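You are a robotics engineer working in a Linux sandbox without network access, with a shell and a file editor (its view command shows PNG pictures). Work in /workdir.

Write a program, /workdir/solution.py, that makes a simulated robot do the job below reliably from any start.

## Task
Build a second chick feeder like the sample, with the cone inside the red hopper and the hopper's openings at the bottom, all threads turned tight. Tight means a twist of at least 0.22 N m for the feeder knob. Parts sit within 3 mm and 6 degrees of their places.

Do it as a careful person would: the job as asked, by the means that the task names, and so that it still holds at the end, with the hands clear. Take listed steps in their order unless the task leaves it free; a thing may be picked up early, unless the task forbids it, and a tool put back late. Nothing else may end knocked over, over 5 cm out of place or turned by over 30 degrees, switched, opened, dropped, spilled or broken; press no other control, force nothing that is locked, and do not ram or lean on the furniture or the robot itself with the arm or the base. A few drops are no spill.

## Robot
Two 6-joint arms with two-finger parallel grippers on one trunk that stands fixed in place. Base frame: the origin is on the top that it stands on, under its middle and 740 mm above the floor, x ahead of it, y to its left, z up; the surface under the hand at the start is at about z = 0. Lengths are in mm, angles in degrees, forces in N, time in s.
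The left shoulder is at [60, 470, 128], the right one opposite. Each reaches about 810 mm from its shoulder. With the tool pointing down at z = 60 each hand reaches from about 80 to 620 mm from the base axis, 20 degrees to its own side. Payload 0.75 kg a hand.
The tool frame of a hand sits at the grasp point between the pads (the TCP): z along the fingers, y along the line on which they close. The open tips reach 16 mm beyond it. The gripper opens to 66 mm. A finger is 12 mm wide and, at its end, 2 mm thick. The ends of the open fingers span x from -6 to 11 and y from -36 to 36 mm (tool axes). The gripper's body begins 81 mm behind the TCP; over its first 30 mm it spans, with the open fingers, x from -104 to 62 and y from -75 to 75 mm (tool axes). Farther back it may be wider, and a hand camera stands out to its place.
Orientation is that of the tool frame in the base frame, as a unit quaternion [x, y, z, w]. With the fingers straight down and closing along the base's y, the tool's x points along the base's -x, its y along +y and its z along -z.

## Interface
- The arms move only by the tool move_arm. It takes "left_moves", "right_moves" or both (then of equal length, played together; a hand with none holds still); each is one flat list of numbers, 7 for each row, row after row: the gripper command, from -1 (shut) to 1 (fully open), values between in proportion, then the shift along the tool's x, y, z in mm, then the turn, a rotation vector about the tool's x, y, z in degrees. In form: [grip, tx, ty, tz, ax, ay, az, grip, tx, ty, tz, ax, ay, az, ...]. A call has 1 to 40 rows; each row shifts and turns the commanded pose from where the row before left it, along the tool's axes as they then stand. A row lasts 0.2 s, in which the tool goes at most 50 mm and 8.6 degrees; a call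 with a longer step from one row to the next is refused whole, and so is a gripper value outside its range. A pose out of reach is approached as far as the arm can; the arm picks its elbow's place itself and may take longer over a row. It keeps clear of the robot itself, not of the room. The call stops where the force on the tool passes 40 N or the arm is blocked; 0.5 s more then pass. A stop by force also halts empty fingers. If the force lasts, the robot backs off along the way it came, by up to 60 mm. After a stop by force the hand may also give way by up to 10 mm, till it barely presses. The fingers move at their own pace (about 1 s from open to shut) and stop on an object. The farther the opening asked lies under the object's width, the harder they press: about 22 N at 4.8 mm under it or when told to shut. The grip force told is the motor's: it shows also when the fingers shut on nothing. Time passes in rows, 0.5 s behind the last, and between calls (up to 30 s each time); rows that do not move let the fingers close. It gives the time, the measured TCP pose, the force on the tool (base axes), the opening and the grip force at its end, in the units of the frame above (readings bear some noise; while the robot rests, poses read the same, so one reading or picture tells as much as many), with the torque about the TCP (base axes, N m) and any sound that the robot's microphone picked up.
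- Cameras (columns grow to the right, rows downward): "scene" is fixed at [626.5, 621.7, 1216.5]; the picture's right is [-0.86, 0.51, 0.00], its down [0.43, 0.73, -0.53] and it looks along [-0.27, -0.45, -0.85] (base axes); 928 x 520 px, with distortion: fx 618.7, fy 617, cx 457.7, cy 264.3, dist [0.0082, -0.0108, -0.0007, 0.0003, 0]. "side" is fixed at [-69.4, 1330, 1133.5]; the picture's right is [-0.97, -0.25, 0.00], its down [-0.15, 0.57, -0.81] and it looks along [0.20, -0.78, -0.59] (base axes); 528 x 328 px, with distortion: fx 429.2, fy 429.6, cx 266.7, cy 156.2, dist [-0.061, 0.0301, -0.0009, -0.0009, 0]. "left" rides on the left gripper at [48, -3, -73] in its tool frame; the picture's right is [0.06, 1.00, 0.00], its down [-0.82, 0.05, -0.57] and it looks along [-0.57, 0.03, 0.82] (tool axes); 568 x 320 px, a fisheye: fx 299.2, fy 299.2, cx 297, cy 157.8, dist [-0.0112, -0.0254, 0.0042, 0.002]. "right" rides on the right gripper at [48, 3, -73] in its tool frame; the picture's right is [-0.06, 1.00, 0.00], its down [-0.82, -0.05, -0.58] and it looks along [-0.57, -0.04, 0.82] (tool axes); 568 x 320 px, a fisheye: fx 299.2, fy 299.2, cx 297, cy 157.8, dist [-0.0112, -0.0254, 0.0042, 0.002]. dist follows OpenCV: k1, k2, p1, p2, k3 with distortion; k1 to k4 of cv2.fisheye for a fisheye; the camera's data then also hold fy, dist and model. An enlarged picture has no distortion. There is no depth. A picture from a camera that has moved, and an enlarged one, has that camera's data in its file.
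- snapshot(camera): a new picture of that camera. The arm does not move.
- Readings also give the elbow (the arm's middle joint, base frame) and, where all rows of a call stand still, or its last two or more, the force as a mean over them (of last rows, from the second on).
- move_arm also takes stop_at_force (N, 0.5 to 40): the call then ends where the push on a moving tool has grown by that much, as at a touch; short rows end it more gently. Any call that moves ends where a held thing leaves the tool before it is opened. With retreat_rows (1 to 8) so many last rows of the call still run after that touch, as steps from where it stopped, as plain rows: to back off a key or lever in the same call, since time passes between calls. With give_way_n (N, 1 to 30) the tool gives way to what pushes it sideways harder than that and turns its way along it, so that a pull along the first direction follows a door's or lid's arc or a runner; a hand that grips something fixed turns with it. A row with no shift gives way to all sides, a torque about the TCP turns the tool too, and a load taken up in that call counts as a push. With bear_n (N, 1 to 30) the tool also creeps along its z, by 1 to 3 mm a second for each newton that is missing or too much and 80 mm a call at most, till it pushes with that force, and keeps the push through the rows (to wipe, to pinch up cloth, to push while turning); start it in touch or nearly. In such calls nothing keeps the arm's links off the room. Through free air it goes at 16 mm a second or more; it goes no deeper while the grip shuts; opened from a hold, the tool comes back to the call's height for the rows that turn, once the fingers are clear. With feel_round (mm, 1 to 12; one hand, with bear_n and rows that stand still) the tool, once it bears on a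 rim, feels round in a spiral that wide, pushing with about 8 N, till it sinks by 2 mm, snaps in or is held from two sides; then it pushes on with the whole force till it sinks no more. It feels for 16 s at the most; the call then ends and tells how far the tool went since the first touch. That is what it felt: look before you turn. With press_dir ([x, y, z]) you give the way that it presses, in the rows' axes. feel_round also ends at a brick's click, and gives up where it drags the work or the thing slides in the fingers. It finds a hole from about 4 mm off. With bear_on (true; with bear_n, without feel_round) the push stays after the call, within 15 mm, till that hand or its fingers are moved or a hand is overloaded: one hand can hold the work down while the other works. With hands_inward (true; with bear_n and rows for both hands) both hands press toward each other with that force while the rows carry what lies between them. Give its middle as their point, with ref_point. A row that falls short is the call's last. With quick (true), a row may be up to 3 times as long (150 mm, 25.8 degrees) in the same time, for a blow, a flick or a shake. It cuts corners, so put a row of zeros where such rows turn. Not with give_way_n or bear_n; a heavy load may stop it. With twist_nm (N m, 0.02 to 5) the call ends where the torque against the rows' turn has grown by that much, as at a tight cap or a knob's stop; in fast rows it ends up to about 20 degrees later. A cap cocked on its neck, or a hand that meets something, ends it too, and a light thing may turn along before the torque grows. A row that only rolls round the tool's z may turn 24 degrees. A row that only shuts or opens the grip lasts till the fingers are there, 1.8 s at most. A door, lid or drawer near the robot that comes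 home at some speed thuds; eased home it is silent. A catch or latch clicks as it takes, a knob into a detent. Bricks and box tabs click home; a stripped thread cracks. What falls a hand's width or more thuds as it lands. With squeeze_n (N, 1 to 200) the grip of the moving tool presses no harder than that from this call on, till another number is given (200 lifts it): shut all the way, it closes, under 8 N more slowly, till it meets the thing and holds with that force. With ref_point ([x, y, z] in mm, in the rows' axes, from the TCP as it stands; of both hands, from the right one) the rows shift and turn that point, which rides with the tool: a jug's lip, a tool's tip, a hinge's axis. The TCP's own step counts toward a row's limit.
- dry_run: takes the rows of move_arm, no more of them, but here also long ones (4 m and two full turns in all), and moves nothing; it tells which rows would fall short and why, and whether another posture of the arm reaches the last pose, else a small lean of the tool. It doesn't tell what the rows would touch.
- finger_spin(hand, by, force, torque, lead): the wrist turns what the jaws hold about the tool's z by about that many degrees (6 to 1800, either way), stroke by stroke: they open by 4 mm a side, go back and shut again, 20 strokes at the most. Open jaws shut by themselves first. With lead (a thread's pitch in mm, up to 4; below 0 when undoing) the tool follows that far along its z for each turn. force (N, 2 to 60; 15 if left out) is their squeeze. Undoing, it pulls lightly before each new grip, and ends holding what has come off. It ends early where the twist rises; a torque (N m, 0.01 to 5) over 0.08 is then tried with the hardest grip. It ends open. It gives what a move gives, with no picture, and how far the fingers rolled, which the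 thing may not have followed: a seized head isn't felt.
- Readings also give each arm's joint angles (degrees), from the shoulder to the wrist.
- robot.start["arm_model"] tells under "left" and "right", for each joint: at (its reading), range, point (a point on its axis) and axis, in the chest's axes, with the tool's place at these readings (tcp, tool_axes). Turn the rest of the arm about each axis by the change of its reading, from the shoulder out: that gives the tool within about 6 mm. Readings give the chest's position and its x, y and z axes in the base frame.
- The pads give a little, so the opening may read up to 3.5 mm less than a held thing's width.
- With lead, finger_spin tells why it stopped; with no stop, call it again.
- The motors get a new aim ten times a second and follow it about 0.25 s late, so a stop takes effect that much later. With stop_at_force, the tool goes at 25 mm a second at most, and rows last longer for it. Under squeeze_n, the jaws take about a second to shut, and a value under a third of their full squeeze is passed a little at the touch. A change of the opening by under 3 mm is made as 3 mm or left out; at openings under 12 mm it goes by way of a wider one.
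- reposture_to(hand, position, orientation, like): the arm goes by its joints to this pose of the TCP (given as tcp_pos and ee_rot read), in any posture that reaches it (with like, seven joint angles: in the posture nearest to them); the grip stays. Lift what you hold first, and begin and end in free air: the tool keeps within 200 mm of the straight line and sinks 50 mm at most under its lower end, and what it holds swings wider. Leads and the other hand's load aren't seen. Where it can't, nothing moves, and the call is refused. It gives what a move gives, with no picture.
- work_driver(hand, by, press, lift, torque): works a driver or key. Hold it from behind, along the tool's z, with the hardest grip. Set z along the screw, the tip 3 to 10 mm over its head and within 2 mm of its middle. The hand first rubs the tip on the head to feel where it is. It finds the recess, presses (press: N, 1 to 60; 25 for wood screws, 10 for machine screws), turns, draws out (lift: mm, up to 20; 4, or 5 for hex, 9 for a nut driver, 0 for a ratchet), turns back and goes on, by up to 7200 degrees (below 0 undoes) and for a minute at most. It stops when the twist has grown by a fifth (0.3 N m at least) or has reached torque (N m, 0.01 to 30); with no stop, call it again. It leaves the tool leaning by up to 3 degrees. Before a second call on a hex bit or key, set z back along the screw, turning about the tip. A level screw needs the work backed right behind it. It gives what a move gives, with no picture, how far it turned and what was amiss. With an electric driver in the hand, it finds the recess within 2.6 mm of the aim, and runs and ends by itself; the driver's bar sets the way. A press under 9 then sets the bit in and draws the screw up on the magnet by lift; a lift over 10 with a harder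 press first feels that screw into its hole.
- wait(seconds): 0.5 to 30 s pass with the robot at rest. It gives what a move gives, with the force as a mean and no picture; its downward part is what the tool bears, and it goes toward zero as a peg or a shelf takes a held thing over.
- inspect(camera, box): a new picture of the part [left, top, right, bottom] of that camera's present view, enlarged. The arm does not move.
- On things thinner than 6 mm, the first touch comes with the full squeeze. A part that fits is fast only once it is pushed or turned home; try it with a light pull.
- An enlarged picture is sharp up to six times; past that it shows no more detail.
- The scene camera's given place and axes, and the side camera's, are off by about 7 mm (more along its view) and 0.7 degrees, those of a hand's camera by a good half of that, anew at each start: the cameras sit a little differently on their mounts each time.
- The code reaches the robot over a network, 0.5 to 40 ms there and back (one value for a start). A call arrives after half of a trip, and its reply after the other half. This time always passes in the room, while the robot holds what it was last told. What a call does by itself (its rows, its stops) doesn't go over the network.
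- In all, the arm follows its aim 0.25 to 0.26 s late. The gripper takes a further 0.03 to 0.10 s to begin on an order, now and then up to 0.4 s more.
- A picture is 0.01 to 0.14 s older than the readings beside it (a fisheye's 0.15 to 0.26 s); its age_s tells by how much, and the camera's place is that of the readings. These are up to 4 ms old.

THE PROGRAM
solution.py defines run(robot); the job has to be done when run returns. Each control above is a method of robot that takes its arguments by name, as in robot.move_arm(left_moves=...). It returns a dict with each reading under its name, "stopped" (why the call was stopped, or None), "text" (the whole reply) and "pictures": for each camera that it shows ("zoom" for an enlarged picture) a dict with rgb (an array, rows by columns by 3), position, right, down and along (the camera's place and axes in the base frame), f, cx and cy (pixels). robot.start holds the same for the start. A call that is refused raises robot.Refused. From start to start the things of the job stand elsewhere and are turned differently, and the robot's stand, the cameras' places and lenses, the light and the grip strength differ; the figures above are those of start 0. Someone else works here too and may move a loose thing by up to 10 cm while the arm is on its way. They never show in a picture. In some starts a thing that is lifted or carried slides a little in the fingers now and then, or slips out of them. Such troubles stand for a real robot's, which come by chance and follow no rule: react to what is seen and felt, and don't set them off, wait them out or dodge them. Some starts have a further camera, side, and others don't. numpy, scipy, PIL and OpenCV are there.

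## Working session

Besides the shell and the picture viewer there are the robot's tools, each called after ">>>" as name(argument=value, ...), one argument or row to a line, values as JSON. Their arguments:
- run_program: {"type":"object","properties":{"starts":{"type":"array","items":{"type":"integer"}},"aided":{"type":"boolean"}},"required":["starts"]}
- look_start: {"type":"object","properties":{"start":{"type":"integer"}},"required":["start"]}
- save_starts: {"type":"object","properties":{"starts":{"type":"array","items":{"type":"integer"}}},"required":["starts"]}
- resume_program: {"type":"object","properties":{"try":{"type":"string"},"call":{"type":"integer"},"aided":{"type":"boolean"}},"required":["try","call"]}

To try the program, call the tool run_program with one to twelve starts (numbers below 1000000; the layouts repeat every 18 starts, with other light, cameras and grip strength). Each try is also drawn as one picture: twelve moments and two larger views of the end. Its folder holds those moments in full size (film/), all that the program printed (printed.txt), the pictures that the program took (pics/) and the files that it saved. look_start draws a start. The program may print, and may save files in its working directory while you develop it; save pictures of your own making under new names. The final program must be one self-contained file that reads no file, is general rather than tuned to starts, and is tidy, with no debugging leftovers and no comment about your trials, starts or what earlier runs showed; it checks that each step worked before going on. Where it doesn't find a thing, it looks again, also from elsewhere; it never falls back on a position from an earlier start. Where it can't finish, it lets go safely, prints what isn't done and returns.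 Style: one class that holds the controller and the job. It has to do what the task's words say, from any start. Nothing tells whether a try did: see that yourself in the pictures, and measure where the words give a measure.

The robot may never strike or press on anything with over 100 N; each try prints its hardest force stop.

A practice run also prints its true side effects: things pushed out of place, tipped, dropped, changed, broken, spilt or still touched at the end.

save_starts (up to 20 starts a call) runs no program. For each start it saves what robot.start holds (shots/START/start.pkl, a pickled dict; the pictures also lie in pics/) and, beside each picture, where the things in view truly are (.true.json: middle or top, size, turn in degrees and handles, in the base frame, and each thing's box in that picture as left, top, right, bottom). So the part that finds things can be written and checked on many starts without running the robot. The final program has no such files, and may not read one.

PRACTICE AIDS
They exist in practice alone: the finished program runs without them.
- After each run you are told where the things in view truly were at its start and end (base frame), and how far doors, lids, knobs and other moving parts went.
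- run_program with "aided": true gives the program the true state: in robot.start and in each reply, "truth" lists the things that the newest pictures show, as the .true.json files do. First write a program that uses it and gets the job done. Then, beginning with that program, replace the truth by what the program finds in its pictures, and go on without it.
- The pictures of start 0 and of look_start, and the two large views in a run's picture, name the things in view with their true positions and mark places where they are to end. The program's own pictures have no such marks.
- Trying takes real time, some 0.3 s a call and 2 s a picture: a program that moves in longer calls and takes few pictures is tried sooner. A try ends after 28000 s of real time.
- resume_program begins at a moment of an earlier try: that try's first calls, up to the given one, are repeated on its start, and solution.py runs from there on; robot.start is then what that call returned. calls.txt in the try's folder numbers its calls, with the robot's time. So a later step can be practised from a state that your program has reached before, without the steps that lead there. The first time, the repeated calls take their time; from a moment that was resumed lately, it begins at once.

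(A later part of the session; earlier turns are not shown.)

>>> run_program(
  starts=[37,41,48,49],
  aided=true,
)

```text
start 37: the program ran to its end; ended at 448 s after 248 calls; force stops 0; side effects: none; picture: runs/030_start37/film.png
truly, at the start (base frame, mm): feeder dish middle [247.0, 113.0, 83.0], turned -127.0 degrees; guard bar middle [313.0, 425.0, 51.0], turned -90.0 degrees; guard bar middle [313.0, 375.0, 51.0], turned -90.0 degrees; guard bar middle [313.0, 325.0, 51.0], turned -90.0 degrees; guard bar middle [313.0, 275.0, 51.0], turned -90.0 degrees; guard bar middle [257.0, 400.0, 51.0], turned -90.0 degrees; guard bar middle [257.0, 350.0, 51.0], turned -90.0 degrees; guard bar middle [257.0, 300.0, 51.0], turned -90.0 degrees; spreader cone middle [430.0, 322.0, 24.0], turned -44.0 degrees; guard ring middle [209.0, -243.0, 6.0], turned 146.0 degrees; hopper tube middle [376.0, 411.0, 63.0], turned 65.0 degrees; hopper lid middle [560.0, -150.0, 12.0], turned -58.0 degrees; feeder knob middle [325.0, -52.0, 16.0], turned -149.0 degrees; sample sign middle [610.0, 10.0, 30.0], turned -94.0 degrees; sample feeder middle [620.0, 240.0, 91.0], turned -80.0 degrees
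truly, at the end (base frame, mm): feeder dish middle [248.0, 112.0, 83.0], turned -127.0 degrees; guard bar middle [313.0, 425.0, 51.0], turned -90.0 degrees; guard bar middle [313.0, 375.0, 51.0], turned -90.0 degrees; guard bar middle [313.0, 325.0, 51.0], turned -90.0 degrees; guard bar middle [313.0, 275.0, 51.0], turned -90.0 degrees; guard bar middle [131.0, 385.0, 8.0], turned -45.0 degrees; guard bar middle [257.0, 350.0, 51.0], turned -90.0 degrees; guard bar middle [257.0, 300.0, 51.0], turned -90.0 degrees; spreader cone middle [247.0, 112.0, 34.0], turned 138.0 degrees; guard ring middle [209.0, -243.0, 6.0], turned 146.0 degrees; hopper tube middle [376.0, 411.0, 63.0], turned 65.0 degrees; hopper lid middle [560.0, -150.0, 12.0], turned -58.0 degrees; feeder knob middle [325.0, -52.0, 16.0], turned -149.0 degrees
Setback: the right hand met something on its way.
Setback: the cone isn't between the fingers any more.
Setback: the cone isn't where it was.
Setback: the bar isn't between the fingers any more.
Setback: the bar isn't where it was.
Setback: the bar isn't where it was.
Setback: no hand can get at the fallen bar.
Not done. Still to fit: bar, bar, bar, bar, bar, bar, bar, ring, tube, lid, knob.

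start 41: the program ran to its end; ended at 306 s after 177 calls; force stops 0; side effects: none; picture: runs/030_start41/film.png
truly, at the start (base frame, mm): feeder dish middle [297.0, 47.0, 83.0], turned -32.0 degrees; guard bar middle [313.0, 375.0, 51.0], turned -90.0 degrees; guard bar middle [313.0, 325.0, 51.0], turned -90.0 degrees; guard bar middle [313.0, 275.0, 51.0], turned -90.0 degrees; guard bar middle [313.0, 225.0, 51.0], turned -90.0 degrees; guard bar middle [257.0, 350.0, 51.0], turned -90.0 degrees; guard bar middle [257.0, 300.0, 51.0], turned -90.0 degrees; guard bar middle [257.0, 250.0, 51.0], turned -90.0 degrees; spreader cone middle [449.0, 214.0, 24.0], turned -46.0 degrees; guard ring middle [330.0, -215.0, 6.0], turned 112.0 degrees; hopper tube middle [401.0, 344.0, 63.0], turned -109.0 degrees; hopper lid middle [510.0, 17.0, 12.0], turned 36.0 degrees; feeder knob middle [521.0, -134.0, 16.0], turned -129.0 degrees; sample feeder middle [620.0, 190.0, 91.0], turned -80.0 degrees; sample sign middle [610.0, -40.0, 30.0], turned -94.0 degrees
truly, at the end (base frame, mm): feeder dish middle [299.0, 46.0, 83.0], turned -32.0 degrees; guard bar middle [313.0, 375.0, 51.0], turned -90.0 degrees; guard bar middle [313.0, 325.0, 51.0], turned -90.0 degrees; guard bar middle [313.0, 275.0, 51.0], turned -90.0 degrees; guard bar middle [313.0, 225.0, 51.0], turned -90.0 degrees; guard bar middle [62.0, -22.0, 8.0], turned 171.0 degrees; guard bar middle [257.0, 300.0, 51.0], turned -90.0 degrees; guard bar middle [257.0, 250.0, 51.0], turned -90.0 degrees; spreader cone middle [299.0, 46.0, 34.0], turned 161.0 degrees; guard ring middle [330.0, -215.0, 6.0], turned 112.0 degrees; hopper tube middle [401.0, 344.0, 63.0], turned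 -109.0 degrees; hopper lid middle [510.0, 17.0, 12.0], turned 36.0 degrees; feeder knob middle [521.0, -134.0, 16.0], turned -129.0 degrees
Setback: the cone isn't between the fingers any more.
Setback: the bar isn't between the fingers any more.
Setback: no hand can get at the fallen bar.
Setback: no hand can get at the fallen bar.
Setback: no hand can get at the fallen bar.
Not done. Still to fit: bar, bar, bar, bar, bar, bar, bar, ring, tube, lid, knob.

start 48: the program ran to its end; ended at 833 s after 470 calls; force stops 0; side effects: none; picture: runs/030_start48/film.png
truly, at the start (base frame, mm): feeder dish middle [324.0, 13.0, 83.0], turned 121.0 degrees; guard bar middle [313.0, 325.0, 51.0], turned -90.0 degrees; guard bar middle [313.0, 275.0, 51.0], turned -90.0 degrees; guard bar middle [313.0, 225.0, 51.0], turned -90.0 degrees; guard bar middle [313.0, 175.0, 51.0], turned -90.0 degrees; guard bar middle [257.0, 300.0, 51.0], turned -90.0 degrees; guard bar middle [257.0, 250.0, 51.0], turned -90.0 degrees; guard bar middle [257.0, 200.0, 51.0], turned -90.0 degrees; spreader cone middle [480.0, 320.0, 24.0], turned 129.0 degrees; guard ring middle [228.0, -245.0, 6.0], turned -99.0 degrees; hopper tube middle [219.0, 373.0, 63.0], turned 88.0 degrees; hopper lid middle [522.0, -334.0, 12.0], turned -121.0 degrees; feeder knob middle [504.0, -55.0, 16.0], turned -9.0 degrees; sample feeder middle [620.0, 140.0, 91.0], turned -80.0 degrees; sample sign middle [610.0, -90.0, 30.0], turned -94.0 degrees
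truly, at the end (base frame, mm): feeder dish middle [239.0, 10.0, 83.0], turned 112.0 degrees; guard bar middle [290.0, -36.0, 59.0], turned -111.0 degrees; guard bar middle [307.0, 21.0, 59.0], turned -64.0 degrees; guard bar middle [313.0, 225.0, 51.0], turned -90.0 degrees; guard bar middle [313.0, 175.0, 51.0], turned -90.0 degrees; guard bar middle [235.0, -59.0, 59.0], turned -69.0 degrees; guard bar middle [182.0, -30.0, 59.0], turned -85.0 degrees; guard bar middle [41.0, 186.0, 8.0], turned 116.0 degrees; spreader cone middle [239.0, 11.0, 34.0], turned 152.0 degrees; guard ring middle [228.0, -245.0, 6.0], turned -99.0 degrees; hopper tube middle [219.0, 373.0, 63.0], turned 88.0 degrees; hopper lid middle [522.0, -334.0, 12.0], turned -121.0 degrees; feeder knob middle [504.0, -55.0, 16.0], turned -9.0 degrees
Setback: the cone isn't between the fingers any more.
Setback: the bar isn't between the fingers any more.
Setback: the bar isn't where it was.
Setback: the bar isn't between the fingers any more.
Setback: no hand can get at the fallen bar.
Setback: no hand can get at the fallen bar.
Setback: no hand can get at the fallen bar.
Not done. Still to fit: bar, bar, bar, ring, tube, lid, knob.

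start 49: the program ran to its end; ended at 304 s after 145 calls; force stops 0; side effects: none; picture: runs/030_start49/film.png
truly, at the start (base frame, mm): feeder dish middle [98.0, -186.0, 83.0], turned -71.0 degrees; guard bar middle [263.0, 175.0, 51.0], turned -90.0 degrees; guard bar middle [263.0, 125.0, 51.0], turned -90.0 degrees; guard bar middle [263.0, 75.0, 51.0], turned -90.0 degrees; guard bar middle [263.0, 25.0, 51.0], turned -90.0 degrees; guard bar middle [207.0, 150.0, 51.0], turned -90.0 degrees; guard bar middle [207.0, 100.0, 51.0], turned -90.0 degrees; guard bar middle [207.0, 50.0, 51.0], turned -90.0 degrees; spreader cone middle [409.0, 41.0, 24.0], turned 169.0 degrees; guard ring middle [341.0, -537.0, 6.0], turned -19.0 degrees; hopper tube middle [347.0, 196.0, 63.0], turned 133.0 degrees; hopper lid middle [287.0, -89.0, 12.0], turned 100.0 degrees; feeder knob middle [341.0, -255.0, 16.0], turned 102.0 degrees; sample sign middle [560.0, -240.0, 30.0], turned -94.0 degrees
truly, at the end (base frame, mm): feeder dish middle [142.0, -106.0, 83.0], turned -77.0 degrees; guard bar middle [263.0, 175.0, 51.0], turned -90.0 degrees; guard bar middle [263.0, 125.0, 51.0], turned -90.0 degrees; guard bar middle [263.0, 75.0, 51.0], turned -90.0 degrees; guard bar middle [263.0, 25.0, 51.0], turned -90.0 degrees; guard bar middle [207.0, 150.0, 51.0], turned -90.0 degrees; guard bar middle [207.0, 100.0, 51.0], turned -90.0 degrees; guard bar middle [207.0, 50.0, 51.0], turned -90.0 degrees; spreader cone middle [354.0, 0.0, 16.0], turned -117.0 degrees; guard ring middle [341.0, -537.0, 6.0], turned -19.0 degrees; hopper tube middle [347.0, 196.0, 63.0], turned 133.0 degrees; hopper lid middle [287.0, -89.0, 12.0], turned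 100.0 degrees; feeder knob middle [341.0, -255.0, 16.0], turned 102.0 degrees; sample sign middle [560.0, -240.0, 30.0], turned -94.0 degrees
Setback: the cone isn't between the fingers any more.
Setback: no hand can get at the fallen cone.
Setback: no hand can get at the fallen cone.
Setback: no hand can get at the fallen cone.
Not done. Still to fit: cone, bar, bar, bar, bar, bar, bar, bar, ring, tube, lid, knob.
```

```bash
cd /workdir; dev/L 030_start37 . 6; for s in 37 41 48 49; do echo "== $s"; dev/L 030_start$s 'DROP' 400 | grep -E 'DROP|anyhow|RAISED (locate|pick |pick_fallen|find)|-> (find|is_s|look)|\] (find |pick_fallen|pick |put_aside|look_at)|STOP' | cut -c1-140 | head -40; done
```

```text
plan {0: 26, 1: 19, 3: 12, 5: 16, 7: 34, 8: 17, 9: 50, 10: 16, 11: 52}
[1 t2] search ['dish']
 STOPPED move_arm stopped in row 20 (right hand): the arm was blocked; the commanded pose is now the measured one
 RAISED search the right hand met something on its way
[3 t8] search ['dish']
 fit1 dish 0.93 n505 [227.8 117.6 4.1] yaw 129.0 lean 1.4 d [-4.8 1.2 4.]
== 37
 DROP cone [352.2 250.9 203.2] yaw 29.1 lean 33.9
[86 t170] find cone [0. 0. 10.]
 anyhow39 cone 5s 0.91[643. 33. 13.] 0.88[600. 49. 18.] 0.88[632. 41. 21.] 0.85[603. 55. 15.]
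 anyhow44 cone 10s 1.00[436. 550. 55.] 1.00[490. 700. -26.] 1.00[500. 718. 43.] 1.00[386. 411. 14.]
 -> find_fallen 0.94 [415.7 558.1 57.1] yaw 73.1 lean 90.1
 -> find False
[99 t188] pick_fallen cone [249. 115. 10.]
[99 t188] pick left cone [416. 558. 57.] [-7. 0. 45.] 
 RAISED pick the cone isn't where it was
 RAISED pick_fallen the cone isn't where it was
[102 t204] find cone [0. 0. 10.]
 anyhow52 cone 6s 0.75[355. 655. 14.] 0.74[443. 499. 15.] 0.71[354. 677. 15.] 0.70[404. 653. 17.]
 anyhow57 cone 12s 0.97[440. -22. 16.] 0.97[439. -21. 17.] 0.91[617. -45. 17.] 0.90[621. -17. 11.]
 -> find_fallen 0.93 [437.2 -43.6 23.] yaw -113.9 lean 108.6
 -> find False
[117 t227] pick_fallen cone [249. 115. 10.]
[117 t227] pick left cone [437. -44. 23.] [-8. 0. 44.] 
[131 t264] put_aside left
[142 t285] pick left cone [401. 193. 0.] [-6. 0. 46.] 32 0
[192 t350] pick left bar [258. 402. 4.] [0. 0. 71.] 32 0
 DROP bar [272.1 385.5 204.7] yaw -63.1 lean 0.2
[216 t386] find bar [-62. 30. 12.]
[216 t386] look_at_rack
 anyhow76 bar 6s 0.95[714. 250. 9.] 0.91[315. 375. 49.] 0.89[717. 250. 8.] 0.89[356. 396. 12.]
 -> find_fallen 0.92 [314.2 376.4 98.1] yaw 179.9 lean 179.8
 -> find False
[224 t390] pick_fallen bar [267. 48. 13.]
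[224 t390] pick left bar [314. 376. 4.] [-4. 0. 73.] 
 RAISED pick the bar isn't where it was
 RAISED pick_fallen the bar isn't where it was
[230 t407] find bar [-62. 30. 12.]
[230 t407] look_at_rack
 anyhow86 bar 7s 0.63[312. 379. 47.] 0.37[244. 406. 8.] 0.00[665. 230. 8.] 0.00[651. 217. 8.]
 -> find_fallen 0.89 [314.4 376.7 98.4] yaw -178.5 lean 179.8
 -> find False
[235 t414] pick_fallen bar [267. 48. 13.]
[235 t414] pick left bar [314. 377. 4.] [-4. 0. 73.] 
 RAISED pick the bar isn't where it was
 RAISED pick_fallen the bar isn't where it was
[241 t431] find bar [-62. 30. 12.]
== 41
 DROP cone [456.9 219.8 152.6] yaw 42.5 lean 0.2
[80 t144] find cone [0. 0. 10.]
 anyhow40 cone 6s 1.00[608. 2. 22.] 0.97[451. 227. 22.] 0.97[451. 227. 21.] 0.94[608. 3. 22.]
 -> find_fallen 0.89 [451. 227.9 -0.2] yaw 13.5 lean 0.1
 -> find False
[87 t148] pick left cone [451. 228. 0.] [-6. 0. 46.] 32 0
[138 t226] pick left bar [260. 353. 4.] [0. 0. 71.] 32 0
 DROP bar [295.9 19.9 158.2] yaw -46.9 lean 1.6
[162 t267] find bar [-62. 30. 12.]
[162 t267] look_at_seat bar [-62. 30. 12.]
 -> is_seated False
 -> is_seated False
 -> look_at_seat False
 anyhow62 bar 9s 0.93[593. 191. 47.] 0.81[69. -21. 6.] 0.55[255. 20. 49.] 0.36[357. 3. 8.]
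 -> find_fallen 0.96 [64.1 -67. 8.4] yaw 111.6 lean 89.7
 -> find False
[176 t291] pick_fallen bar [316. -19. 12.]
 RAISED pick_fallen no hand can get at the fallen bar
[176 t291] pick_fallen bar [316. -19. 12.]
 RAISED pick_fallen no hand can get at the fallen bar
[176 t291] pick_fallen bar [316. -19. 12.]
 RAISED pick_fallen no hand can get at the fallen bar
== 48
 DROP cone [242.7 11. 178.9] yaw -38.2 lean 0.3
[162 t310] find cone [0. 0. 10.]
[162 t310] look_at_seat cone [0. 0. 10.]
[165 t313] pick left bar [262. 304. 4.] [0. 0. 71.] 32 0
 DROP bar [239.1 -55.9 30.7] yaw -56.3 lean 0.1
 NOT DROPPED
[235 t398] pick left bar [318. 327. 3.] [0. 0. 71.] 32 0
[275 t457] pick left bar [262. 252. 3.] [0. 0. 71.] 32 0
 DROP bar [261.7 253.3 194.8] yaw -61.5 lean 0.2
[298 t493] find bar [-15. 67. 12.]
[298 t493] look_at_rack
 anyhow78 bar 11s 1.00[318. 176. 47.] 0.97[627. -146. 54.] 0.96[620. -147. 47.] 0.94[624. -81. 46.]
 -> find_fallen 0.92 [317.7 177.4 3.1] yaw 2.5 lean 0.2
 -> find False
[308 t497] pick left bar [318. 177. 3.] [0. 0. 71.] 32 0
 RAISED pick the bar isn't where it was
[311 t514] find bar [-15. 67. 12.]
[311 t514] look_at_rack
 anyhow88 bar 11s 0.92[623. -76. 48.] 0.90[646. 10. 9.] 0.84[617. -142. 48.] 0.83[636. -148. 9.]
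 anyhow93 bar 16s 1.00[356. 413. 2.] 0.83[410. 794. 11.] 0.79[415. 816. 5.] 0.75[405. 751. 19.]
 anyhow101 bar 17s 0.95[659. -62. 9.] 0.93[620. -118. 13.] 0.92[633. -129. 4.] 0.92[665. -59. 5.]
 anyhow106 bar 16s 0.76[614. 139. 7.] 0.72[593. 146. 3.] 0.61[614. 225. 46.] 0.31[182. -123. 7.]
 anyhow110 bar 14s 0.93[322. 277. 45.] 0.87[472. 381. 7.] 0.83[319. 277. 48.] 0.82[307. -155. 6.]
 -> find_fallen 0.96 [516.1 357.5 4.8] yaw -112.6 lean 90.8
 -> find False
[346 t608] pick_fallen bar [187. -27. 12.]
[346 t608] pick left bar [516. 358. 5.] [-10. 0. 67.] 
[387 t688] pick left bar [318. 276. 3.] [0. 0. 71.] 32 0
[430 t749] pick left bar [263. 202. 3.] [0. 0. 71.] 32 0
 DROP bar [175.1 36. 189.] yaw -44.8 lean 0.7
[454 t788] find bar [43. 54. 12.]
[454 t788] look_at_seat bar [43. 54. 12.]
 -> is_seated False
 -> is_seated False
 -> look_at_seat False
 anyhow137 bar 9s 1.00[242. -66. 49.] 0.75[-26. -19. 9.] 0.67[245. -92. 9.] 0.59[-18. 6. 8.]
 -> find_fallen 0.98 [240.4 -59.5 104.7] yaw -179.9 lean 179.7
 -> find False
[469 t815] pick_fallen bar [178. 31. 11.]
 RAISED pick_fallen no hand can get at the fallen bar
== 49
 DROP cone [335.1 10. 224.5] yaw 31.5 lean 0.3
[136 t275] find cone [0. 0. 10.]
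 anyhow50 cone 12s 0.95[352. -6. 16.] 0.95[352. -6. 15.] 0.85[550. -212. 16.] 0.85[589. -242. 14.]
 -> find_fallen 0.96 [369. -22.4 23.4] yaw -44.9 lean 107.9
 -> find False
[144 t286] pick_fallen cone [139. -109. 10.]
 RAISED pick_fallen no hand can get at the fallen cone
[144 t286] pick_fallen cone [139. -109. 10.]
 RAISED pick_fallen no hand can get at the fallen cone
[144 t286] pick_fallen cone [139. -109. 10.]
 RAISED pick_fallen no hand can get at the fallen cone
```

```bash
cd /workdir; wc -l src/*.py; cat src/a_head.py
```

```text
  240 src/a_head.py
  379 src/b_vision.py
  274 src/c_motion.py
  268 src/d_look.py
  185 src/e_handle.py
  386 src/z_job.py
 1732 total
"""Builds a chick feeder: cone, guard bars, guard ring, hopper tube, lid and knob onto the dish.

Lengths are in mm and angles in degrees. A pose is a 4 x 4 matrix. A part's frame sits at the
middle of its foot, with z along its axis.
"""
from types import SimpleNamespace

import cv2
import numpy as np
from scipy.optimize import least_squares
from scipy.spatial.transform import Rotation

HANDS = ("left", "right")
OTHER = {"left": "right", "right": "left"}
INWARD = {"left": -1, "right": 1}

# Arm. Joints: azimuth, rise of the upper arm, bend of the elbow, and three of the wrist.
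UPPER_ARM, FOREARM, WRIST_TO_TCP = 306.0, 300.0, 200.0
WRIST_TO_TOOL = np.array([[0.0, 0, 1], [0, 1, 0], [-1, 0, 0]])
JOINT_LOW = np.array([-110, 12, 14, -110, 18, -168])
JOINT_HIGH = np.array([110, 150, 160, 110, 122, 168])
JOINT_PLAY = np.array([0.12, 0.75, 0.45, 0.08, 0.18, 0.2])
OPEN, FINGERTIP = 66.0, 16.0
SAFE_HEIGHT, ROD_TOP = 200.0, 165.0
DOWN = np.array([0.0, 0, -1])

# Parts. A profile lists (radius, height) from the foot over the outside to the top; rims are the
# profile's corners that show as edges, and sockets give the height and radius of the bars' holes.
SOCKET_STEP = 360 / 7
SOCKETS = 69 * np.array([[np.cos(a), np.sin(a)] for a in np.radians(np.arange(7) * SOCKET_STEP)])
RACK_SLOTS = np.array([(28, y) for y in (-75, -25, 25, 75)] + [(-28, y) for y in (-50, 0, 50)])
RACK_HALF, RACK_TOP, RACK_FOOT = np.array([50.0, 100.0]), 20.0, 4.0


def solid(profile, rims, colour="wood", sockets=None):
    profile = np.array(profile, float)
    return SimpleNamespace(profile=profile, rims=rims, colour=colour, sockets=sockets,
                           radius=profile[:, 0].max(), height=profile[:, 1].max())


SOLIDS = {
    "dish": solid([(0, 0), (83, 0), (85, 2), (85, 25.8), (83, 27.8), (55, 27.8), (54, 11), (4, 11),
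                   (4, 164), (3, 165), (0, 165)], [2, 3, 4, 5, 6, 9], sockets=(27.8, 5.2)),
    "bar": solid([(0, 0), (2.5, 0), (5, 2.5), (5, 16), (8, 16), (8, 23), (7, 24), (8, 25), (8, 69),
                  (7, 70), (8, 71), (8, 78), (5, 78), (5, 91.5), (2.5, 94), (0, 94)],
                 [1, 2, 4, 10, 11, 12, 13, 14]),
    "cone": solid([(4.5, 0), (23, 0), (23, 5), (9, 30), (9, 47), (8, 48), (4.5, 48), (4.5, 0)],
                  [1, 4, 5, 6]),
    "ring": solid([(29.5, 0), (83.7, 0), (85, 1.3), (85, 10.4), (83.7, 11.7), (31, 11.7),
                   (29.5, 10.2), (29.5, 0)], [0, 2, 3, 4, 5, 6], sockets=(11.7, 5.9)),
    "tube": solid([(24.8, 0), (28, 0), (28, 125), (24.8, 125), (24.8, 0)], [2, 3], "red"),
    "lid": solid([(4.5, 0), (23, 0), (23, 7), (29, 7), (29, 17), (9, 23), (4.5, 23), (4.5, 0)],
                 [3, 4, 6]),
    "knob": solid([(0, 0), (12, 0), (12, 3), (17, 9.5), (17, 24), (12, 31), (0, 31)], [3, 4, 5],
                  "brown"),
    "slot": solid([(0, 0), (9, 0), (9, RACK_TOP - 0.5), (0, RACK_TOP - 0.5)], None),
}
SEAT = {"cone": 10.5, "bar": 12.0, "ring": 90.0, "tube": 10.5, "lid": 128.5, "knob": 151.0}
LYING_LEAN = {"bar": 90, "cone": 108, "tube": 90, "knob": 90}
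ENTRY = {"cone": 165.0, "bar": 28.0, "ring": 106.0, "tube": 102.0, "lid": 165.0, "knob": 165.0}

# How each part is taken: its width between the fingers, their opening on the way in, the height of
# the pinch over the part's foot, its offsets from the axis, and the tool's tilts, best first.
PINCH = 9.0
GRIPS = {
    "dish": SimpleNamespace(width=8, opening=40, height=128, asides=(0,), tilts=(0, 15, 30, 45)),
    "bar": SimpleNamespace(width=16, opening=32, height=62, asides=(0,), tilts=(0, 12, 24, 34)),
    "cone": SimpleNamespace(width=18, opening=40, height=40, asides=(0,), tilts=(45, 35, 0, 15)),
    "ring": SimpleNamespace(width=55.5, opening=OPEN, height=12.5, asides=(57.3, -57.3), tilts=(30, 40, 50)),
    "tube": SimpleNamespace(width=56, opening=OPEN, height=108, asides=(0,), tilts=(0, 15, 30, 45)),
    "lid": SimpleNamespace(width=58, opening=OPEN, height=13, asides=(0,), tilts=(0, 15, 30, 45)),
    "knob": SimpleNamespace(width=34, opening=54, height=17, asides=(0,), tilts=(0,)),
}

ORDER = ["cone"] + ["bar"] * 7 + ["ring", "tube", "lid", "knob"]
PATIENCE = 7  # setbacks at one step after which the job is given up

# How far a thing may be from where it is expected: along x, y and z, and about them.
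ON_TABLE, ANYHOW = (25, 25, 1.2, 0.4, 0.4, 6), (10, 10, 12, 12, 12, 12)

# Twists in N m as the wrist reads them, its own friction included; the knob needs 0.22 without it.
SEATED_TWIST, LEAST_TWIST, FULL_TWIST = 0.09, 0.34, 0.41


class Setback(Exception):
    """A step that didn't work out."""


# ---------------------------------------------------------------------------------- geometry

def frame(rotation=np.eye(3), position=(0, 0, 0)):
    pose = np.eye(4)
    pose[:3, :3], pose[:3, 3] = rotation, position
    return pose


def euler(axes, angles):
    return Rotation.from_euler(axes, angles, degrees=True).as_matrix()


def rotation_of(vector):
    return Rotation.from_rotvec(vector, degrees=True).as_matrix()


def vector_of(rotation):
    return Rotation.from_matrix(rotation[:3, :3]).as_rotvec(degrees=True)


def upright(x=0.0, y=0.0, z=0.0, yaw=0.0):
    return frame(euler("z", yaw), (x, y, z))


def moved(pose, shift):
    return frame(pose[:3, :3], pose[:3, 3] + shift)


def invert(pose):
    return frame(pose[:3, :3].T, -pose[:3, :3].T @ pose[:3, 3])


def carry(pose, points):
    return np.asarray(points, float) @ pose[:3, :3].T + pose[:3, 3]


def toward(heading):
    return euler("z", heading)[:, 0]


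def turned_to(pose, way):
    """The pose turned about its own z till its x is nearest to that direction."""
    side = np.cross(pose[:3, 2], way)
    side = side / length(side)
    return frame(np.c_[np.cross(side, pose[:3, 2]), side, pose[:3, 2]], pose[:3, 3])


def end_over_end(name):
    return frame(euler("y", 180), (0, 0, SOLIDS[name].height))


def yaw_of(pose):
    return np.degrees(np.arctan2(pose[1, 0], pose[0, 0]))


def lean_of(pose):
    return np.degrees(np.arccos(np.clip(pose[2, 2], -1, 1)))


def wrap(angle, period=360.0):
    return (angle + period / 2) % period - period / 2


def length(vector):
    return np.linalg.norm(vector, axis=-1)


def pointing(yaw, tilt):
    """Tool axes: the fingers point down, swung by tilt toward the heading yaw, and close level."""
    return euler("ZY", [yaw, -tilt]) @ np.diag([-1.0, 1, -1])


def between(start, goal, share):
    turn = vector_of(start[:3, :3].T @ goal[:3, :3])
    return frame(start[:3, :3] @ rotation_of(turn * share),
                 start[:3, 3] + share * (goal[:3, 3] - start[:3, 3]))


def forward(shoulder, joints):
    azimuth, rise, bend = joints[:3]
    forearm = euler("ZY", [azimuth, bend - rise])
    tool = forearm @ euler("XYX", joints[3:]) @ WRIST_TO_TOOL
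    wrist = shoulder + UPPER_ARM * euler("ZY", [azimuth, -rise])[:, 0] + FOREARM * forearm[:, 0]
    return frame(tool, wrist + WRIST_TO_TCP * tool[:, 2])


def backward(shoulder, pose):
    x, y, z = pose[:3, 3] - WRIST_TO_TCP * pose[:3, 2] - shoulder
    cosine = (x * x + y * y + z * z - UPPER_ARM**2 - FOREARM**2) / (2 * UPPER_ARM * FOREARM)
    bend = np.arccos(np.clip(cosine, -1, 1))
    rise = (np.arctan2(z, np.hypot(x, y))
            + np.arctan2(FOREARM * np.sin(bend), UPPER_ARM + FOREARM * np.cos(bend)))
    arm = np.degrees([np.arctan2(y, x), rise, bend])
    wrist = euler("ZY", [arm[0], arm[2] - arm[1]]).T @ pose[:3, :3] @ WRIST_TO_TOOL.T
    return np.r_[arm, Rotation.from_matrix(wrist).as_euler("XYX", degrees=True)]


def box_points(low, high, step):
    axes = [np.linspace(a, b, int((b - a) / step) + 2) for a, b in zip(low, high)]
    return np.stack(np.meshgrid(*axes), -1).reshape(-1, 3)


HAND_BODY = np.vstack([box_points((-36, -75, -115), (34, 75, -81), 14),
                       box_points((-34, -34, -225), (34, 34, -130), 24),
                       box_points((36, -12, -86), (62, 12, -62), 12),
                       box_points((-104, -26, -165), (-50, 26, -97), 18)])


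def finger_points(opening):
    """Points on the surface of both fingers, in the tool frame."""
    points = []
    for up in (0, 5, 10, 16, 22, 29, 36, 43, 50, 58, 68, 80, 92):
        ahead, behind = min(5 + 0.37 * up, 29), 5 + 0.2 * up if up < 48 else 30
        for x in np.linspace(-ahead, behind, 3 + up // 16):
            for y in (0.1 * min(up, 60), min(1.5 + 0.44 * up, 29)):
                points += [(x, side * (opening / 2 + y), FINGERTIP - up) for side in (1, -1)]
    return np.array(points)


def solid_points(name):
    """Points on the surface of a part, in its own frame."""
    profile = SOLIDS[name].profile
    rings = np.vstack([np.linspace(a, b, int(length(b - a) / 15) + 1, endpoint=False)
                       for a, b in zip(profile[:-1], profile[1:])])
    points = []
    for radius, z in rings:
        angles = np.linspace(0, 2 * np.pi, int(radius / 2) + 4, endpoint=False)
        points.append(np.c_[radius * np.cos(angles), radius * np.sin(angles), z + 0 * angles])
    return np.vstack(points)


def columns_of(name, pose):
    """Upright cylinders (x, y, radius, bottom, top) that enclose a thing."""
    part, (x, y, z) = SOLIDS[name], pose[:3, 3]
    if lean_of(pose) > 12:
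        centres = carry(pose, [(0, 0, h) for h in np.linspace(0, part.height, 6)])
        return [(a, b, part.radius, c - part.radius, c + part.radius) for a, b, c in centres]
    steps = {"dish": [(85, 0, 28), (4, 28, 165)], "bar": [(8, 0, 78), (5, 78, 94)],
             "cone": [(23, 0, 14), (18, 14, 23), (13, 23, 30), (9, 30, 48)]}
    return [(x, y, radius, z + low, z + high)
            for radius, low, high in steps.get(name, [(part.radius, 0, part.height)])]


def clearance(points, columns):
    """The least distance from the points to the columns."""
    x, y, radius, bottom, top = np.array(columns).T
    aside = np.hypot(points[:, :1] - x, points[:, 1:2] - y) - radius
    above = np.maximum(points[:, 2:] - top, bottom - points[:, 2:])
    outside = np.hypot(np.maximum(aside, 0), np.maximum(above, 0))
    return np.where(outside > 0, outside, np.maximum(aside, above)).min()
```

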